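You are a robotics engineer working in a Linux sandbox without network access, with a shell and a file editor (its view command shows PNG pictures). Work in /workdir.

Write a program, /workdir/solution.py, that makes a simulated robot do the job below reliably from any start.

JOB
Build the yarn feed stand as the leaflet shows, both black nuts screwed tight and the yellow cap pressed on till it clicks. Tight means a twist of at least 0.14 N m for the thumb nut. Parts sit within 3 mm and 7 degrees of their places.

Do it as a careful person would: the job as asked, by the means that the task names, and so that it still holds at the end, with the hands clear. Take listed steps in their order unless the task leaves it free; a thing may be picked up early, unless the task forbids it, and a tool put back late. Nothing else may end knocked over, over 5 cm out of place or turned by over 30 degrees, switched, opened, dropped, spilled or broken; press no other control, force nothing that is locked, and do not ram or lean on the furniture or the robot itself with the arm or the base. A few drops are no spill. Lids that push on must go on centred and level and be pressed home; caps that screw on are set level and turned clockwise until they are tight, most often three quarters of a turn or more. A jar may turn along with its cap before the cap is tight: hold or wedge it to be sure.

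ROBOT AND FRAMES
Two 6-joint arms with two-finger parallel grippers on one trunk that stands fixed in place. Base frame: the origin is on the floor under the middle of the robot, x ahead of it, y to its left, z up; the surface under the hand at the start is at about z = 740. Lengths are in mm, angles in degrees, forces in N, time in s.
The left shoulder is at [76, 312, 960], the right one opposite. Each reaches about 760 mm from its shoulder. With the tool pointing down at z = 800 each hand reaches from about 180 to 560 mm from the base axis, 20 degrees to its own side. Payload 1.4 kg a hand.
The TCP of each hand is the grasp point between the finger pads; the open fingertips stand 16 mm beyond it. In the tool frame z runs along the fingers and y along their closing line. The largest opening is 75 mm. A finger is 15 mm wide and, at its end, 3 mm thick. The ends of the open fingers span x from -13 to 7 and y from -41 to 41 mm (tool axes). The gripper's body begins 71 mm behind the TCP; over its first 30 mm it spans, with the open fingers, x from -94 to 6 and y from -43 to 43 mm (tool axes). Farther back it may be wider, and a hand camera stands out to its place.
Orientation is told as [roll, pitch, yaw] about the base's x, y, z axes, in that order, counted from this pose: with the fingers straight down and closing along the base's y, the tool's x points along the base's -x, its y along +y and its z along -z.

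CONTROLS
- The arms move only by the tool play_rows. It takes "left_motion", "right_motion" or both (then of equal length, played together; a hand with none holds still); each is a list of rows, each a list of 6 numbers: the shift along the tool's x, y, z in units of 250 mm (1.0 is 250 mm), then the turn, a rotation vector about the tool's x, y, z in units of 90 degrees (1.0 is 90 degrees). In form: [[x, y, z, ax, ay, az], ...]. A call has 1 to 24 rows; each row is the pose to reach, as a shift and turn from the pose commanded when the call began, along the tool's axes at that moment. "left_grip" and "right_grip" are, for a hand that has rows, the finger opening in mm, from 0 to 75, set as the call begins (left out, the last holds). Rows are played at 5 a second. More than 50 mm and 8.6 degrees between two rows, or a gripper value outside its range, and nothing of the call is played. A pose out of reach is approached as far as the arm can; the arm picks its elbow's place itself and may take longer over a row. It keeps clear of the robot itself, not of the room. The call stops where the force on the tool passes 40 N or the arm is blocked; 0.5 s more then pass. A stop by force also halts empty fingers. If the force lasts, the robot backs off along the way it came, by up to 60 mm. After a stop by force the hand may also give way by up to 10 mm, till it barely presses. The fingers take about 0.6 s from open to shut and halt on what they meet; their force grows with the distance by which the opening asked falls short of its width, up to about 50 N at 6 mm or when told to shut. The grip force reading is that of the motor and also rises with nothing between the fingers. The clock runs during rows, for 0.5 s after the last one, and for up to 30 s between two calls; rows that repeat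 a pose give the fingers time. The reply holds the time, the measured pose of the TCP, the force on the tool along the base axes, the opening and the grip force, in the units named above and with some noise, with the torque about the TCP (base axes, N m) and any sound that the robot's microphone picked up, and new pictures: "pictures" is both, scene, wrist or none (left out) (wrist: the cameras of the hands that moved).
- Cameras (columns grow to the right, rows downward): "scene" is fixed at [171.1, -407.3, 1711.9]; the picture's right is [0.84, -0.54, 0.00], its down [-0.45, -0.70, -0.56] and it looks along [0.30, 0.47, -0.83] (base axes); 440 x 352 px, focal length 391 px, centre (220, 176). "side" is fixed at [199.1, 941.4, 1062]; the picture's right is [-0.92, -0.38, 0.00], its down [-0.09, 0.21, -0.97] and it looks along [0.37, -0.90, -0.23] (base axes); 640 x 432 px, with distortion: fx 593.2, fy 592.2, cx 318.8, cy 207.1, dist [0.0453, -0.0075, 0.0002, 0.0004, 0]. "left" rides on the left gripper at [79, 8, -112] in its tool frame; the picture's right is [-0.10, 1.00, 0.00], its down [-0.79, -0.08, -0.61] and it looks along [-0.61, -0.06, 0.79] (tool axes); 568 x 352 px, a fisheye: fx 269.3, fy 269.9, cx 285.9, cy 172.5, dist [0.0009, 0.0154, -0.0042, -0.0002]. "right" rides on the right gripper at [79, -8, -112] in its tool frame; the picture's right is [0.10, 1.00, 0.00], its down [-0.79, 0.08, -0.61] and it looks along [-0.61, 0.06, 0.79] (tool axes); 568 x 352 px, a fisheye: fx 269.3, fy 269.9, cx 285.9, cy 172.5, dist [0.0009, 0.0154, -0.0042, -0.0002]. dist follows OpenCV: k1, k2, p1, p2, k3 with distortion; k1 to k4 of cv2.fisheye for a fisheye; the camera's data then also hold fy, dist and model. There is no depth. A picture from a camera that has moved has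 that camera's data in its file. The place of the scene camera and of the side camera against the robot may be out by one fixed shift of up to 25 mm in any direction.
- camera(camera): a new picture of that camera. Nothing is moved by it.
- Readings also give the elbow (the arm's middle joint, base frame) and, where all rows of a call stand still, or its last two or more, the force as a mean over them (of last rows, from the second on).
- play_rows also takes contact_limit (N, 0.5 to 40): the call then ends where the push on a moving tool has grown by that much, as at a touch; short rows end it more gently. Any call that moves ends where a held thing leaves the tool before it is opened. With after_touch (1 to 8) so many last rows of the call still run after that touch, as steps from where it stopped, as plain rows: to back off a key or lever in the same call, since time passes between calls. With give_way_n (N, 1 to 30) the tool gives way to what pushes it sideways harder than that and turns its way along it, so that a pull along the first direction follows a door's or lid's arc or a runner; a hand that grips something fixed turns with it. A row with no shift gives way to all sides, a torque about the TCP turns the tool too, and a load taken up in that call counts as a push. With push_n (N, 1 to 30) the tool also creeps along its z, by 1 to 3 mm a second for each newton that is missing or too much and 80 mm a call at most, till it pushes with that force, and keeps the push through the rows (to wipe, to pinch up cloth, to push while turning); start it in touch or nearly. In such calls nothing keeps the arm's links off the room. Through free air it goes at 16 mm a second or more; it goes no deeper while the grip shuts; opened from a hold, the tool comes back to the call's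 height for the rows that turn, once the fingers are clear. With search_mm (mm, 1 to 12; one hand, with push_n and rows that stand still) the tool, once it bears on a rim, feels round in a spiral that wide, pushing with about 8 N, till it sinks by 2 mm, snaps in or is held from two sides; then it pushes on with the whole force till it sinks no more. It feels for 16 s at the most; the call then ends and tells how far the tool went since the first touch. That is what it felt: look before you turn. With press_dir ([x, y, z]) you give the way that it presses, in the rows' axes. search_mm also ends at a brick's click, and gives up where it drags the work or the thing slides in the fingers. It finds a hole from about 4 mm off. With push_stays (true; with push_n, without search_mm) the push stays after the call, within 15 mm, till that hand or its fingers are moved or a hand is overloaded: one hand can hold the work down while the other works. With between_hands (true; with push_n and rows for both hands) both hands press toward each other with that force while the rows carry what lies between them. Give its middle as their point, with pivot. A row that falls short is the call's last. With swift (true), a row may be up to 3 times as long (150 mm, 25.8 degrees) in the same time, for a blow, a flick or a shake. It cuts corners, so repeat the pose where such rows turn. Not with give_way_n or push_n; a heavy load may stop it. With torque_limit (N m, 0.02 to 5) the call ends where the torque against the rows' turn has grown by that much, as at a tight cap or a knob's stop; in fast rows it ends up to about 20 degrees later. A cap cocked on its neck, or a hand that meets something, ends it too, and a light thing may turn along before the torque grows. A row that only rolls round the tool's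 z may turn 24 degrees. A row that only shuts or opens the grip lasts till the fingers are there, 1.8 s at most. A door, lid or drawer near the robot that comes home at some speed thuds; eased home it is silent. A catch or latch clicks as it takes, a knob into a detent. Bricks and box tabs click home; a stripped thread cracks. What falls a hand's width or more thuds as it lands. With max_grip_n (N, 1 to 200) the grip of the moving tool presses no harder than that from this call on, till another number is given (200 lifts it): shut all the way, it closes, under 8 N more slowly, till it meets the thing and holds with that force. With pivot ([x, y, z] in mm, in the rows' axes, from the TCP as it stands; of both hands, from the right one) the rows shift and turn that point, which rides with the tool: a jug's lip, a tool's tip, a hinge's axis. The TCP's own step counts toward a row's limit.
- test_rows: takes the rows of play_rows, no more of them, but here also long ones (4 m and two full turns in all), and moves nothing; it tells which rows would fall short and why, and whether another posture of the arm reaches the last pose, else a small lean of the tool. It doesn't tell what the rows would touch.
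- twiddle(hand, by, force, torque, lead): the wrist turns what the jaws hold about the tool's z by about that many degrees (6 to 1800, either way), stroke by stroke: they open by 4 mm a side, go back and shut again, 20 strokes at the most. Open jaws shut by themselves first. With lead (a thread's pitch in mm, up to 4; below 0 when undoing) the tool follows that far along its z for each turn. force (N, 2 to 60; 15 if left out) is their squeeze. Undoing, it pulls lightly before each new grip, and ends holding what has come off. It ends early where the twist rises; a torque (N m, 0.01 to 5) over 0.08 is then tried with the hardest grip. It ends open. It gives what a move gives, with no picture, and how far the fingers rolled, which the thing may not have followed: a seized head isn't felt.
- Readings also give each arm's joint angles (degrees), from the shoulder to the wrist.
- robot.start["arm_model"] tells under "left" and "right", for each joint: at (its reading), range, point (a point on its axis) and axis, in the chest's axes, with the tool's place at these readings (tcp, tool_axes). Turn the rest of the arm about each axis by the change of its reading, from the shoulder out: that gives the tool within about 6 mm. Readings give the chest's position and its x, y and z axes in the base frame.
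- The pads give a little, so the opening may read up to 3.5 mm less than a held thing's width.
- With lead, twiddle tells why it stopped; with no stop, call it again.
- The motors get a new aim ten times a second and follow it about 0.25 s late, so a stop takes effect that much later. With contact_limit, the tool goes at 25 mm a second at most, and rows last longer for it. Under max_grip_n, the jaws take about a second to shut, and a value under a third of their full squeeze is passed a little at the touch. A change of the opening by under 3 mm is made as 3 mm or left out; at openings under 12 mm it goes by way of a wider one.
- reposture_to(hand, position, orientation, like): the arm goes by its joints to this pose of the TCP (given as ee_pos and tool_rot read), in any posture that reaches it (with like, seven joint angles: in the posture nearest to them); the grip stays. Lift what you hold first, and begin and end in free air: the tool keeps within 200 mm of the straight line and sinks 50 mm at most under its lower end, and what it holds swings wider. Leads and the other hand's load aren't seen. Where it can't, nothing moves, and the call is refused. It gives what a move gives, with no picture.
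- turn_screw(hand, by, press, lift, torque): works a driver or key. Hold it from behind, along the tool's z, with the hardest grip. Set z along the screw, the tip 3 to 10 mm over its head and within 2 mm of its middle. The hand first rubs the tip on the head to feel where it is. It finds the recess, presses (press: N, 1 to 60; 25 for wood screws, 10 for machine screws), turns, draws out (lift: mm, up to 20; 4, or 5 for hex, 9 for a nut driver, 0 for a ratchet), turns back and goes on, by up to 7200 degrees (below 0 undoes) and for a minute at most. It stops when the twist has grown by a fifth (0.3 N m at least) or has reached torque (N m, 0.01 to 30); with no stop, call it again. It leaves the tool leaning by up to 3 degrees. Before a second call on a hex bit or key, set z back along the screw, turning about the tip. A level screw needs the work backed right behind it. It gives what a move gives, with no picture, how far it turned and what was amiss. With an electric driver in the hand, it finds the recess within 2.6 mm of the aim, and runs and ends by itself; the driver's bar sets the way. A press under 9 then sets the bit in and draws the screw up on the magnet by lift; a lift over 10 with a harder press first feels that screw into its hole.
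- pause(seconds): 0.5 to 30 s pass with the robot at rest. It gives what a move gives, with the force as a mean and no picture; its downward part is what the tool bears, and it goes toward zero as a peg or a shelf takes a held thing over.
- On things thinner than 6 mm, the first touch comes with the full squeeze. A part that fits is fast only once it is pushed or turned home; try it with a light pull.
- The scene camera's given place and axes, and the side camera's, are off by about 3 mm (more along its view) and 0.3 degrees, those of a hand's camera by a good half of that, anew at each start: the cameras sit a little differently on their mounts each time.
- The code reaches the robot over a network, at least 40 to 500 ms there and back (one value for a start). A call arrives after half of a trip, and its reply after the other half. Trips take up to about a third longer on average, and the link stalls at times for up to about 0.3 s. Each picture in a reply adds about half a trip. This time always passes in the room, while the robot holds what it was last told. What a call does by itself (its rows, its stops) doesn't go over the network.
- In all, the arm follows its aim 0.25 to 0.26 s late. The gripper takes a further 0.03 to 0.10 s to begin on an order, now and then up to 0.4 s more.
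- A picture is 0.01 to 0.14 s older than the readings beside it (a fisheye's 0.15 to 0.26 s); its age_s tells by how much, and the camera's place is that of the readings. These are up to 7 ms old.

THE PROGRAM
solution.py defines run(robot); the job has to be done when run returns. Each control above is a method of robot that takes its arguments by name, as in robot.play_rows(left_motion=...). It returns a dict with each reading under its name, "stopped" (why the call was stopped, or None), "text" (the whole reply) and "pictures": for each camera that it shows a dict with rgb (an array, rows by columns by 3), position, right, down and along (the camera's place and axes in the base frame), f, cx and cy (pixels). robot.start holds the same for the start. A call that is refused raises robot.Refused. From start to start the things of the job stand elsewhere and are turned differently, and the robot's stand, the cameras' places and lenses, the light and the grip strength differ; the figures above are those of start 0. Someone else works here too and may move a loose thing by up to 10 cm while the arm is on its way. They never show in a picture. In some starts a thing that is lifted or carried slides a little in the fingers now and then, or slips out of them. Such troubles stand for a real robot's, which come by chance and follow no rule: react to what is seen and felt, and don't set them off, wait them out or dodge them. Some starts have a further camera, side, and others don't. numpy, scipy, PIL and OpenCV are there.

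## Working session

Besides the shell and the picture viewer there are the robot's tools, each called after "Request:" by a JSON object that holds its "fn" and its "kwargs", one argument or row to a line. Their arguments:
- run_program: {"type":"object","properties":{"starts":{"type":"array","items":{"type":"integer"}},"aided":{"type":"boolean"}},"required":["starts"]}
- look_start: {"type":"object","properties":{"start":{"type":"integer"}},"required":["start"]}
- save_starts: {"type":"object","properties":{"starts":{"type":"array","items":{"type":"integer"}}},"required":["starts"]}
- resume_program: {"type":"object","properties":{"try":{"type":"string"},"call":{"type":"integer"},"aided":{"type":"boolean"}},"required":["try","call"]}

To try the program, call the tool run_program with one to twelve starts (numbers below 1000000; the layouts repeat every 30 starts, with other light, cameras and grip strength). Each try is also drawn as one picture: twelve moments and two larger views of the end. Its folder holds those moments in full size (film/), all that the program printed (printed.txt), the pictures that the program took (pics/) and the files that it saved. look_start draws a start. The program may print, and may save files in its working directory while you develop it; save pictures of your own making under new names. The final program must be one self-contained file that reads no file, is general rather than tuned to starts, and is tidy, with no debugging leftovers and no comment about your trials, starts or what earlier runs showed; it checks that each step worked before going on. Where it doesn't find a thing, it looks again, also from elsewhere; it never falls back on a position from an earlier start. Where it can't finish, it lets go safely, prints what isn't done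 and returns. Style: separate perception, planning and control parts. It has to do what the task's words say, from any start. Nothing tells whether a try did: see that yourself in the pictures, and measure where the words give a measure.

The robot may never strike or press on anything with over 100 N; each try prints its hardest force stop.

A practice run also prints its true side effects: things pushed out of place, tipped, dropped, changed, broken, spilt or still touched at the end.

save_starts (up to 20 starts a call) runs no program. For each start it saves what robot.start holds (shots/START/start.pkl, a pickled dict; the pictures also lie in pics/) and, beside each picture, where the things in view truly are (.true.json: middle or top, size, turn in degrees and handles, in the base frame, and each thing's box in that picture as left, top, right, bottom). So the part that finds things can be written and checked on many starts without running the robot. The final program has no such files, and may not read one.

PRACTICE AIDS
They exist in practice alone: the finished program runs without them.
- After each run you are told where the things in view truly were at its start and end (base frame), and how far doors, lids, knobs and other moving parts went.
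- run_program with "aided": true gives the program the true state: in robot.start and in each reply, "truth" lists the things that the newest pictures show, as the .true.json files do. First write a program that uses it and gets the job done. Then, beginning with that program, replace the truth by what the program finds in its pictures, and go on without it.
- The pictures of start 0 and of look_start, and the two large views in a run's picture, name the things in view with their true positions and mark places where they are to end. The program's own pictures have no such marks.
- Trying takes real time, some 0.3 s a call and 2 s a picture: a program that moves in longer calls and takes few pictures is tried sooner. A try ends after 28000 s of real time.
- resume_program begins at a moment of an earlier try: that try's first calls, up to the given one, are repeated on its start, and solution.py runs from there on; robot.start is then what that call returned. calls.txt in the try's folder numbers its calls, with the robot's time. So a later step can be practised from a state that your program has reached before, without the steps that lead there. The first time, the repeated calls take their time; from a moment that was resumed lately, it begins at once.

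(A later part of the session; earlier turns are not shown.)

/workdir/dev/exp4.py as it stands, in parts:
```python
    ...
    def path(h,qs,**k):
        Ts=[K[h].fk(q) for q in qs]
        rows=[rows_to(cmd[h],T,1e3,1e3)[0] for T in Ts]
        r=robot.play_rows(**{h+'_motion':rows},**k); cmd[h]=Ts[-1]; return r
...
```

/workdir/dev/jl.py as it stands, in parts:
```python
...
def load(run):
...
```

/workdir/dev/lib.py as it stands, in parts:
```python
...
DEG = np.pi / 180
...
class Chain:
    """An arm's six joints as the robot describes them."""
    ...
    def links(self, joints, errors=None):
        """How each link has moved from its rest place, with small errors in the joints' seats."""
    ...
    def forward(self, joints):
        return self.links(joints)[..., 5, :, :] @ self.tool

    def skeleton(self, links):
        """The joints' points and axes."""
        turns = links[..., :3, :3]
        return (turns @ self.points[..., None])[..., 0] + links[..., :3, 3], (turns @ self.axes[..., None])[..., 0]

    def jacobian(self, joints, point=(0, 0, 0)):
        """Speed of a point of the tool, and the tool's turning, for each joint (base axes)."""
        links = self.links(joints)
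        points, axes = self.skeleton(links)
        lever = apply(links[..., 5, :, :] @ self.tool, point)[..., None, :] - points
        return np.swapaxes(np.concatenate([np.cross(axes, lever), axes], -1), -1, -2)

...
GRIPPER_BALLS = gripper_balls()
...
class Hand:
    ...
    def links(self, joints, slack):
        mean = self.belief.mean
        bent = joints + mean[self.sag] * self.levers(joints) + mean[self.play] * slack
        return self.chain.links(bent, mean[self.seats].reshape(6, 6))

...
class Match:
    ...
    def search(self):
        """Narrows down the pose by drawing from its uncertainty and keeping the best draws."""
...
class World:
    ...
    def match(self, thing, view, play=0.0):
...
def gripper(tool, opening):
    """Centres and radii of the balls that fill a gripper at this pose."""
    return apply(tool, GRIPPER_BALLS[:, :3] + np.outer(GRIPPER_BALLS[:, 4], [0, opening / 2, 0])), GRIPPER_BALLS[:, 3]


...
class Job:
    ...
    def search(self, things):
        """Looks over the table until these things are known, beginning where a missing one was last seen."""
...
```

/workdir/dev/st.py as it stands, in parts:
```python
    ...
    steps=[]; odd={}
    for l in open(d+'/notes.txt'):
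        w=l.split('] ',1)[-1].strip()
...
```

```bash
cd /workdir && cat dev/jl.py | head -30; python3 - <<'E'
import pickle,glob,numpy as np
d=glob.glob('runs/022_start55*')[0]; S,L=pickle.load(open(d+'/log.pkl','rb'))
for n in list(range(284,323))+[423,424,426,427,428,429,430]:
    name,k,r=L[n-1]; rows=k.get('right_motion')
    print(n,name[:4],len(rows) if rows else '-',k.get('right_grip',''),np.array(r['right_joint angles'])[[0,1,3,4,5,6]],np.round(r['right_ee_pos']),np.round(r['right_ft_force']),[ (t['centre'][2],t['yaw']) for t in r.get('truth',[]) if t['name']=='thumb nut' and t['centre'][1]<20])
E
```

```text
"""joint logs from a run: load(run) -> list of calls with aims and joints"""
import sys; sys.path.insert(0,'/workdir/dev')
from lib import *
import glob,pickle
np.set_printoptions(precision=2,suppress=True,linewidth=220)
def load(run):
    d=sorted(glob.glob('/workdir/runs/'+run+'*'))[-1]; S,LOG=pickle.load(open(d+'/log.pkl','rb'))
    ch={s:Chain(S,s) for s in('left','right')}; cmd={s:read_tool(S,s) for s in ch}; aim={s:ch[s].rest for s in ch}; out=[]
    for n,(name,k,r) in enumerate(LOG,1):
        e={'n':n,'t':r['time_s'],'k':k,'r':r,'name':name}
        for s in ch:
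            tool=read_tool(r,s); q=ch[s].solve(tool,np.radians(r[s+'_joint angles'])[Chain.JOINTS])[0]
            rows=k.get(s+'_motion'); aims=None
            if rows is not None:
                T=cmd[s]@twist(np.array(rows)*Arm.ROW_UNITS); aims=[]
                for t in T: aim[s]=ch[s].solve(t,aim[s])[0]; aims.append(aim[s])
                cmd[s]=T[-1]; aims=np.array(aims)
                if r['stopped']: cmd[s]=tool; aim[s]=q
            e[s]=dict(q=q,aim=aim[s],aims=aims,tool=tool,F=np.array(r.get(s+'_mean force',r[s+'_ft_force'])),T=np.array(r[s+'_wrist_torque']),w=r[s+'_gripper_width'],g=r[s+'_grasp_force'])
        out.append(e)
    return S,ch,out
def show(run,side,a,b):
    S,ch,L=load(run)
    for e in L[a-1:b]:
        d=e[side]; print(e['n'],'%.1f'%e['t'],0 if d['aims'] is None else len(d['aims']),'q',d['q']/DEG,'lag',(d['aim']-d['q'])/DEG,'p',d['tool'][:3,3].round(1),'F',d['F'].round(1),d['w'],d['g'])
if __name__=='__main__': show(sys.argv[1],sys.argv[2],int(sys.argv[3]),int(sys.argv[4]))
284 play -  [ 32.8  52.9  64.6  49.7  81.  -20. ] [465. -26. 816.] [ 0. -0.  4.] [(814.0, -32.0)]
285 play 16  [ 36.3  62.2  45.9  71.6 110.6  70.3] [467. -25. 820.] [-4. -3.  1.] [(814.0, -120.0)]
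286 play 3  [ 36.3  62.1  46.1  71.5 110.4  70.3] [467. -25. 820.] [-1. -2.  0.] [(814.0, -120.0)]
287 play 2 41.4 [ 36.3  62.   46.3  71.4 110.4  70.3] [467. -25. 820.] [-1. -0.  0.] [(814.0, -120.0)]
288 play 14  [ 32.2  64.6  39.7  76.4  69.9 -71.6] [469. -22. 827.] [0. 1. 1.] [(814.0, -109.0)]
289 play 14  [ 31.7  64.1  41.1  76.   70.  -71.3] [468. -27. 825.] [-2. -2.  1.] [(814.0, -109.0)]
290 play 14  [ 31.9  63.9  41.4  75.4  70.  -71.2] [468. -25. 825.] [-1. -0.  1.] [(814.0, -109.0)]
291 play 14  [ 31.7  64.8  39.8  76.6  69.9 -71.3] [469. -26. 824.] [-2. -1.  1.] [(814.0, -109.0)]
292 play 2  [ 31.7  64.8  39.8  76.6  69.9 -71.3] [469. -26. 824.] [-1. -1.  1.] [(814.0, -109.0)]
293 play 2 0.0 [ 31.7  64.   41.7  74.6  70.1 -71.4] [471. -25. 823.] [-1. -0.  1.] [(814.0, -109.0)]
294 play 16  [ 35.7  66.3  37.1  77.9 107.5  69.2] [467. -22. 823.] [5. 4. 6.] [(813.0, 113.0)]
295 play 2 41.4 [ 35.7  66.4  38.1  77.4 107.9  69.9] [466. -24. 819.] [1. 1. 1.] [(813.0, 112.0)]
296 play 15  [ 32.1  70.   32.8  81.7  70.1 -71.7] [464. -26. 812.] [ 5.  3. -0.] [(814.0, 124.0)]
297 play 14  [ 31.8  67.   35.7  78.2  69.8 -71.5] [474. -22. 824.] [-1. -0.  1.] [(814.0, 126.0)]
298 play 14  [ 31.8  68.5  32.7  79.9  69.7 -71.8] [474. -22. 824.] [ 0.  1. -0.] [(814.0, 126.0)]
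299 play 14  [ 31.8  67.2  35.9  78.4  69.8 -71.6] [471. -24. 821.] [-2. -1.  0.] [(814.0, 126.0)]
300 play 2 0.0 [ 31.7  67.4  35.7  77.2  70.1 -71.7] [477. -22. 820.] [-2. -1.  0.] [(814.0, 126.0)]
301 play 16  [ 35.6  68.7  34.4  79.7 106.9  69.1] [464. -22. 815.] [4. 3. 6.] [(813.0, -13.0)]
302 play 2 41.4 [ 35.6  67.8  36.4  78.4 107.9  69.9] [466. -24. 814.] [0. 0. 0.] [(813.0, -13.0)]
303 play 5  [ 35.6  68.   33.5  80.  107.8  69.8] [470. -21. 825.] [ 2.  3. -1.] [(813.0, -13.0)]
304 play 15  [ 32.2  69.5  33.2  80.9  69.9 -71.8] [465. -24. 814.] [4. 2. 0.] [(813.0, 18.0)]
305 play 14  [ 31.8  67.5  35.1  78.5  69.7 -71.8] [473. -22. 822.] [-1. -0.  0.] [(813.0, 21.0)]
306 play 14  [ 31.7  67.8  35.   78.5  69.6 -71.6] [473. -23. 820.] [-1. -0. -1.] [(813.0, 21.0)]
307 play 2 0.0 [ 31.7  67.3  36.   77.1  69.9 -71.7] [476. -22. 819.] [ 0.  0. -1.] [(813.0, 21.0)]
308 play 16  [ 35.6  68.2  34.9  79.  107.2  69.4] [466. -21. 817.] [4. 4. 5.] [(813.0, -116.0)]
309 play 2 41.4 [ 35.6  68.2  35.6  78.7 108.   69.7] [466. -24. 814.] [2. 1. 0.] [(813.0, -116.0)]
310 play 5  [ 35.6  68.   34.2  79.4 107.9  69.7] [469. -21. 822.] [ 3.  2. -1.] [(813.0, -116.0)]
311 play 14  [ 32.1  70.2  33.1  81.1  69.8 -71.9] [464. -26. 809.] [6. 3. 2.] [(813.0, -90.0)]
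312 play 14  [ 31.8  67.6  34.9  78.6  69.9 -71.6] [473. -22. 822.] [-1.  0.  0.] [(813.0, -85.0)]
313 play 14  [ 31.7  67.8  34.6  78.8  69.8 -71.7] [473. -23. 821.] [-1. -1. -0.] [(813.0, -85.0)]
314 play 14  [ 31.7  68.6  32.9  79.9  69.5 -71.8] [474. -23. 822.] [ 2.  0. -0.] [(813.0, -85.0)]
315 play 2  [ 31.7  68.6  33.   79.9  69.5 -71.8] [474. -23. 822.] [1. 1. 1.] [(813.0, -85.0)]
316 play 2 0.0 [ 31.7  67.2  35.9  77.3  69.8 -71.8] [476. -22. 821.] [-2. -2.  0.] [(813.0, -85.0)]
317 play 16  [ 35.7  73.4  28.6  85.3 106.9  69.4] [454. -28. 802.] [ 4.  4. -0.] [(813.0, 134.0)]
318 play 2 41.4 [ 35.8  72.5  28.5  80.9 108.1  70.1] [473. -18. 807.] [ 5.  4. -0.] [(813.0, 134.0)]
319 play 5  [ 35.7  76.7  21.8  87.3 108.   70.1] [464. -25. 801.] [ 3.  3. -1.] [(813.0, 134.0)]
320 play 15  [ 31.6  76.4  22.1  86.7  69.6 -72. ] [469. -26. 803.] [ 3.  1. -1.] [(813.0, -154.0)]
321 play 14  [ 31.8  71.2  23.5  83.8  69.5 -71.6] [485. -14. 840.] [ 1. -0.  8.] [(813.0, -153.0)]
322 play 14  [ 31.8  70.8  24.4  83.7  69.4 -71.4] [482. -15. 840.] [-5. -3.  5.] [(813.0, -150.0)]
423 play 5  [ 35.7  68.1  33.4  80.3 107.8  70. ] [468. -21. 824.] [ 2.  2. -1.] [(810.0, 179.0)]
424 play 15  [ 32.2  68.1  34.8  79.4  70.  -71.4] [468. -22. 819.] [2. 2. 1.] [(810.0, -151.0)]
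426 play 2 0.0 [ 32.1  69.2  33.1  78.6  70.  -72.2] [476. -19. 816.] [5. 2. 1.] [(810.0, -151.0)]
427 play 7  [ 32.7  55.9  52.4  53.6  76.7 -36.2] [500.  -2. 847.] [-2. -1.  1.] [(810.0, 173.0)]
428 play 2 41.4 [ 32.7  57.   53.6  59.1  77.2 -35.7] [474. -20. 830.] [-3. -3. -1.] [(810.0, 173.0)]
429 play 5  [ 32.7  58.8  53.   60.9  77.2 -35.7] [466. -25. 816.] [-4. -4.  0.] [(810.0, 173.0)]
430 play 6  [ 33.5  57.1  58.1  54.3  83.9 -15.7] [466. -24. 809.] [ 5.  4. -0.] [(810.0, 173.0)]
```

```bash
cd /workdir && cat > tmp/q4.py <<'E'
import sys; sys.path.insert(0,'/workdir/dev')
from lib import *
import glob,pickle,re
np.set_printoptions(precision=1,suppress=True,linewidth=220)
rows=[]
for d in sorted(glob.glob('runs/02[12]_*')):
    S,L=pickle.load(open(d+'/log.pkl','rb')); side=None; cur=None
    for l in open(d+'/notes.txt'):
        m=re.match(r'\[(\d+) \d+\] +(.*)',l)
        if not m: continue
        n,w=int(m[1]),m[2]
        if w.startswith('checkpoint thumb nut'): side=w.split()[-1]; ch=Chain(S,side); cur=dict(run=d[-2:],side=side[0],err=[],sv=[],q=[]); rows.append(cur)
        if w.startswith('stroke'): cur['st']=w[7:]
        if w.startswith('turned'):
            v=np.array(re.search(r'\[(.*)\]',w)[1].split(),float); q=np.radians(L[n-1][2][side+'_joint angles'])[Chain.JOINTS]
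            cur['err'].append(np.linalg.norm(v))
        if w.startswith(('turned','back')):
            q=np.radians(L[n-1][2][side+'_joint angles'])[Chain.JOINTS]
            J=ch.jacobian(q)*np.repeat([1,200.],3)[:,None]; cur['sv'].append(np.linalg.svd(J)[1][-1]); cur['q'].append(q/DEG)
rows.sort(key=lambda r:min(r['sv']))
for r in rows[::2]: print(r['run'],r['side'],r['st'],'sv %.0f'%min(r['sv']),r['q'][np.argmin(r['sv'])][1:5],'err med %.1f max %.1f'%(np.median(r['err']),max(r['err'])),len(r['err']))
E
python3 tmp/q4.py
```

```text
55 r 25 140 sv 10 [76.4 22.1 86.7 69.6] err med 16.4 max 58.2 25
49 r 5 200 sv 16 [71.4 27.5 74.8 89.8] err med 1.3 max 2.5 23
60 r 0 200 sv 20 [70.1 31.  75.3 89.5] err med 1.4 max 3.4 23
53 r 20 160 sv 21 [68.1 32.5 74.4 70.7] err med 2.1 max 8.3 25
45 r 10 200 sv 23 [67.2 33.9 63.8 88.9] err med 2.3 max 6.3 20
52 r 5 200 sv 23 [68.5 34.2 69.7 91.3] err med 1.5 max 3.3 23
53 l 10 160 sv 24 [68.1 34.7 73.3 95.2] err med 1.5 max 3.2 22
42 r 5 200 sv 26 [66.9 36.9 70.7 88.7] err med 1.4 max 3.1 17
57 r 5 200 sv 26 [66.6 37.1 68.9 89.3] err med 0.9 max 1.7 23
65 r 5 200 sv 28 [65.9 38.5 68.7 90.3] err med 1.9 max 3.1 26
61 l 0 200 sv 28 [67.1 37.8 78.7 89.3] err med 1.3 max 2.6 26
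44 r 5 200 sv 30 [64.5 40.5 66.3 90.2] err med 0.8 max 1.7 20
64 r 5 200 sv 32 [63.9 42.5 67.3 91.6] err med 1.3 max 3.0 23
46 l 5 200 sv 32 [64.1 42.3 71.8 88. ] err med 1.7 max 3.1 20
42 l 0 200 sv 35 [63.  45.  69.8 90.3] err med 2.4 max 3.9 20
43 l 5 200 sv 35 [63.1 45.  71.  88.3] err med 1.7 max 3.0 17
46 r 10 200 sv 35 [61.2 46.2 74.  78.9] err med 1.5 max 2.8 20
63 r 10 200 sv 36 [61.5 46.9 60.3 87.3] err med 1.6 max 3.3 23
65 l 0 200 sv 38 [61.2 48.2 68.  90.1] err med 1.7 max 2.7 23
47 l 0 200 sv 39 [60.9 48.7 66.6 90.8] err med 2.2 max 3.7 21
57 l 0 200 sv 39 [61.2 48.8 69.6 91.6] err med 2.1 max 4.4 23
44 l 0 200 sv 41 [59.6 51.3 66.5 87.6] err med 2.0 max 3.7 23
55 l 0 200 sv 42 [59.3 52.2 67.8 92.8] err med 1.7 max 2.9 23
60 l 0 200 sv 47 [56.6 56.9 63.6 88.6] err med 1.8 max 3.5 24
```

```bash
cd /workdir && d=$(ls -d runs/022_start47*); awk '/checkpoint red cone/{f=1} f' $d/notes.txt | cut -c1-130 | head -50; grep -B12 -A6 SHORT $d/notes.txt | cut -c1-200;  grep -B3 -A2 SHORT runs/022_start57*/notes.txt runs/022_start64*/notes.txt -h | cut -c1-200
```

```text
[508 1328] checkpoint red cone right
[508 1328] aside red cone [ 600. -350.  740.]
[508 1328] plan right red cone 74
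[511 1341] LOST red cone [ 772. -156.  740.]
[511 1341] TROUBLE the red cone is not where it was
[515 1347] search ['red cone'] [ 771.55 -155.78  740.  ]
[517 1352] FOUND red cone [ 768. -156.  740.]
[517 1352] aside red cone [ 600. -350.  740.]
[517 1352] plan right red cone 74
[519 1360] LOST red cone [ 768. -156.  740.]
[519 1360] TROUBLE the red cone is not where it was
[523 1366] search ['red cone'] [ 767.78 -155.54  740.  ]
[525 1371] FOUND red cone [ 769. -156.  740.]
[525 1371] aside red cone [ 600. -350.  740.]
[525 1371] plan right red cone 74
[527 1380] LOST red cone [ 769. -156.  740.]
[527 1380] TROUBLE the red cone is not where it was
[531 1386] search ['red cone'] [ 768.68 -155.61  740.  ]
[533 1391] FOUND red cone [ 768. -156.  740.]
[533 1391] aside red cone [ 600. -350.  740.]
[533 1391] plan right red cone 74
[535 1400] LOST red cone [ 768. -156.  740.]
[535 1400] TROUBLE the red cone is not where it was
[539 1406] search ['red cone'] [ 768.47 -155.64  740.  ]
[541 1411] shifted right guide bar [ 3.9 -3.2  0.   0.   0.  -0.7] 0.70 10
[541 1411] FOUND red cone [ 768. -156.  740.]
[541 1411] aside red cone [ 600. -350.  740.]
[541 1411] plan right red cone 74
[543 1418] LOST red cone [ 768. -156.  740.]
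[543 1418] TROUBLE the red cone is not where it was
[547 1425] search ['red cone'] [ 767.93 -155.51  740.  ]
[549 1430] FOUND red cone [ 768. -157.  740.]
[549 1430] aside red cone [ 600. -350.  740.]
[549 1430] plan right red cone 74
[551 1440] LOST red cone [ 768. -157.  740.]
[551 1440] TROUBLE the red cone is not where it was
[555 1446] search ['red cone'] [ 768.31 -157.07  740.  ]
[557 1451] shifted right mast [-0.4 -0.8  0.3 -6.   0.6  0. ] 0.24 2
[557 1451] FOUND red cone [ 768. -157.  740.]
[557 1451] aside red cone [ 600. -350.  740.]
[557 1451] plan right red cone 66
[561 1465] take red cone [ 1.38  0.87 -2.03]
[563 1470] take red cone [-10.15  -1.29  -4.54]
[565 1474] take red cone [13.13  1.1   0.16]
[566 1477] STOPPED stopped in row 9 (right hand): the force on the tool passed its limit 
[568 1479] TROUBLE the right arm did not finish a move: stopped in row 9 (right hand): the force on the tool passed its limit at 4
[572 1486] aside red cone [ 600. -350.  740.]
[572 1486] plan right red cone 66
[577 1503] take red cone [ 1.36  1.64 -2.01]
[579 1508] take red cone [ 0.35 -1.89 -0.89]
[310 850]   back [5.26 2.08 4.12]
[311 854]   back [ 2.34 -1.8  -1.28]
[312 857]   back [2.68 1.68 0.22]
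[314 862]   turned 115 0.33 [-0.07  1.02 -0.3 ] 24.7
[316 865]   back [ 0.47 -0.3  -2.41]
[325 877]   tighten [0.16 0.27 0.24 0.18 0.26 0.26 0.3  0.35]
[328 882] confirm True [-0.2  -0.01  0.03] 1.2
[328 882] checkpoint thumb nut right
[328 882] plan right thumb nut 10
[333 894] take thumb nut [ 1.08 -0.28 -0.9 ]
[336 901] shifted right block [-3.8  8.9 -0.1  0.   0.   0.9] 0.63 26
[336 901]   shut True 24.7 [ 1.4   0.2  17.44]
[339 910] SHORT left hand out of reach, approached as far as the arm can: row 16 (row 16: the arm would meet the other arm; short by 7.0 mm and 1.0 degrees)
[341 912] TROUBLE the left arm did not finish a move: a pose was out of reach
[347 924] held thumb nut True True [ 1.44  0.13 17.45] 24.7 0.69
[349 929] held thumb nut True True [ 1.35  0.18 17.7 ] 24.7 0.34
[351 935]    land [0.17 0.4 ] 1.9 2.2 [-0.43  0.26  0.58]
[355 946] stroke 5 200
[357 952]   back [3.11 0.63 3.  ]
[23 58] held tension disc True True [ 1.42  0.25 16.3 ] 32.6 0.41
[25 64]    land [ 1.01 -1.04] 4.7 5.0 [-4.18  2.51 -0.47]
[26 67]    lower [ 1.3  -0.43 34.96] [-0.14 -0.76  6.1 ]
[27 68] SHORT left hand out of reach, approached as far as the arm can: row 1 (row 1: the arm would meet the other arm; short by 8.0 mm and 2.0 degrees)
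[29 70] TROUBLE the left arm did not finish a move: a pose was out of reach
[37 87] held tension disc True True [ 1.5   0.23 16.22] 32.6 1.57
--
[385 888]   back [-0.3  -0.15 -1.39]
[386 888]   nut at 61.03 0.0
[388 893]   turned 173 0.37 [-0.14  0.51 -1.75] 25.0
[389 894] SHORT right hand out of reach, approached as far as the arm can: row 1 (row 1: the arm can't take that pose from this posture; short by 0.0 mm and 4.0 degrees)
[392 898]   back [-0.63 -0.54 -1.48]
[397 903]   tighten [0.19 0.2  0.3  0.38]
```

```bash
cd /workdir && cat > tmp/q5.py <<'E'
import sys; sys.path.insert(0,'/workdir/dev')
from lib import *
import glob,pickle,re
np.set_printoptions(precision=0,suppress=True,linewidth=220)
def balls(S,r,s):
    ch=Chain(S,s); q=np.radians(r[s+'_joint angles'])[Chain.JOINTS]; c,rad=gripper(ch.forward(q),r[s+'_gripper_width'])
    p=ch.skeleton(ch.links(q))[0]; return np.vstack([c,p[2]+np.linspace(0,1,6)[:,None]*(p[3]-p[2])]),np.r_[rad,[42]*6]
for d in sorted(glob.glob('runs/02[12]_*')):
    S,L=pickle.load(open(d+'/log.pkl','rb')); out=[]
    for n,(name,k,r) in enumerate(L,1):
        (a,ra),(b,rb)=balls(S,r,'left'),balls(S,r,'right'); D=cdist(a,b)-ra[:,None]-rb; i,j=np.unravel_index(D.argmin(),D.shape)
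        nm=lambda i:tuple(GRIPPER_BALLS[i,:4].astype(int).tolist()) if i<len(GRIPPER_BALLS) else 'fore%d'%(i-len(GRIPPER_BALLS))
        if 'meet the other' in r['text']: print(d[-2:],n,'MEET gap %.0f'%D.min(),nm(i),nm(j))
        else: out.append((round(D.min()),n,nm(i),nm(j)))
    if d[-1] in '47': print('   ',d[-2:],sorted(out)[0],sorted(out)[8])
E
python3 tmp/q5.py; python3 dev/ov.py 022_start47 508 511 517 563 565 2>&1 | grep -E "red|mast|block"
```

```text
    44 (24, 508, (7, 2, 9, 2), (5, -2, 14, 2)) (38, 510, (5, 2, 14, 2), (5, 2, 14, 2))
51 30 MEET gap 38 fore3 (-75, -32, -85, 20)
    54 (25, 550, (-5, 2, 9, 2), (7, 2, 9, 2)) (49, 97, (-75, -32, -85, 20), (-75, 32, -85, 20))
47 339 MEET gap 39 (-75, 32, -85, 20) fore3
    47 (37, 28, 'fore4', (-75, -32, -85, 20)) (39, 343, (-75, 32, -85, 20), 'fore3')
57 27 MEET gap 40 fore2 (-75, -32, -85, 20)
    57 (30, 543, (81, 0, -115, 24), (-9, -2, 3, 2)) (39, 546, (-14, -2, -4, 2), (81, 0, -115, 24))
    64 (10, 550, (-19, -3, -12, 3), (81, 0, -115, 24)) (31, 546, (0, -9, -47, 9), (0, -9, -47, 9))
511 right mast share 0.84 0.50 len 346 sur 12 moved [-0.1  0.1 -0.   0.1  0.  -0.1]
red cone: the red cone is not where it was
517 right block share 0.95 0.95 len 236 sur 8 moved [-0.1  0.   0.   0.   0.  -0. ]
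517 right mast share 0.84 0.50 len 677 sur 8 moved [-0.  -0.   0.  -0.  -0.  -0.1]
517 right red cone share 0.84 1.00 len 349 sur 22 moved [28.3 -5.4 -0.1  0.   0.   0. ]
red cone: the red cone is not where it was
red cone: the red cone is not where it was
red cone: the red cone is not where it was
red cone: the red cone is not where it was
red cone: the red cone is not where it was
563 right red cone share 0.87 1.00 len 316 sur 16 moved [ 0.6  0.2 -0.2  0.   0.   0. ]
563 right mast share 0.91 0.50 len 188 sur 26 moved [ 0.3 -0.2 -0.2 -0.  -0.  -0. ]
565 right red cone share 0.80 1.00 len 396 sur 30 moved [ 0.5  0.1 -0.1  0.   0.   0. ]
565 right mast share 0.92 0.50 len 196 sur 26 moved [ 0.  -0.4 -0.2 -0.1  0.   0. ]
```

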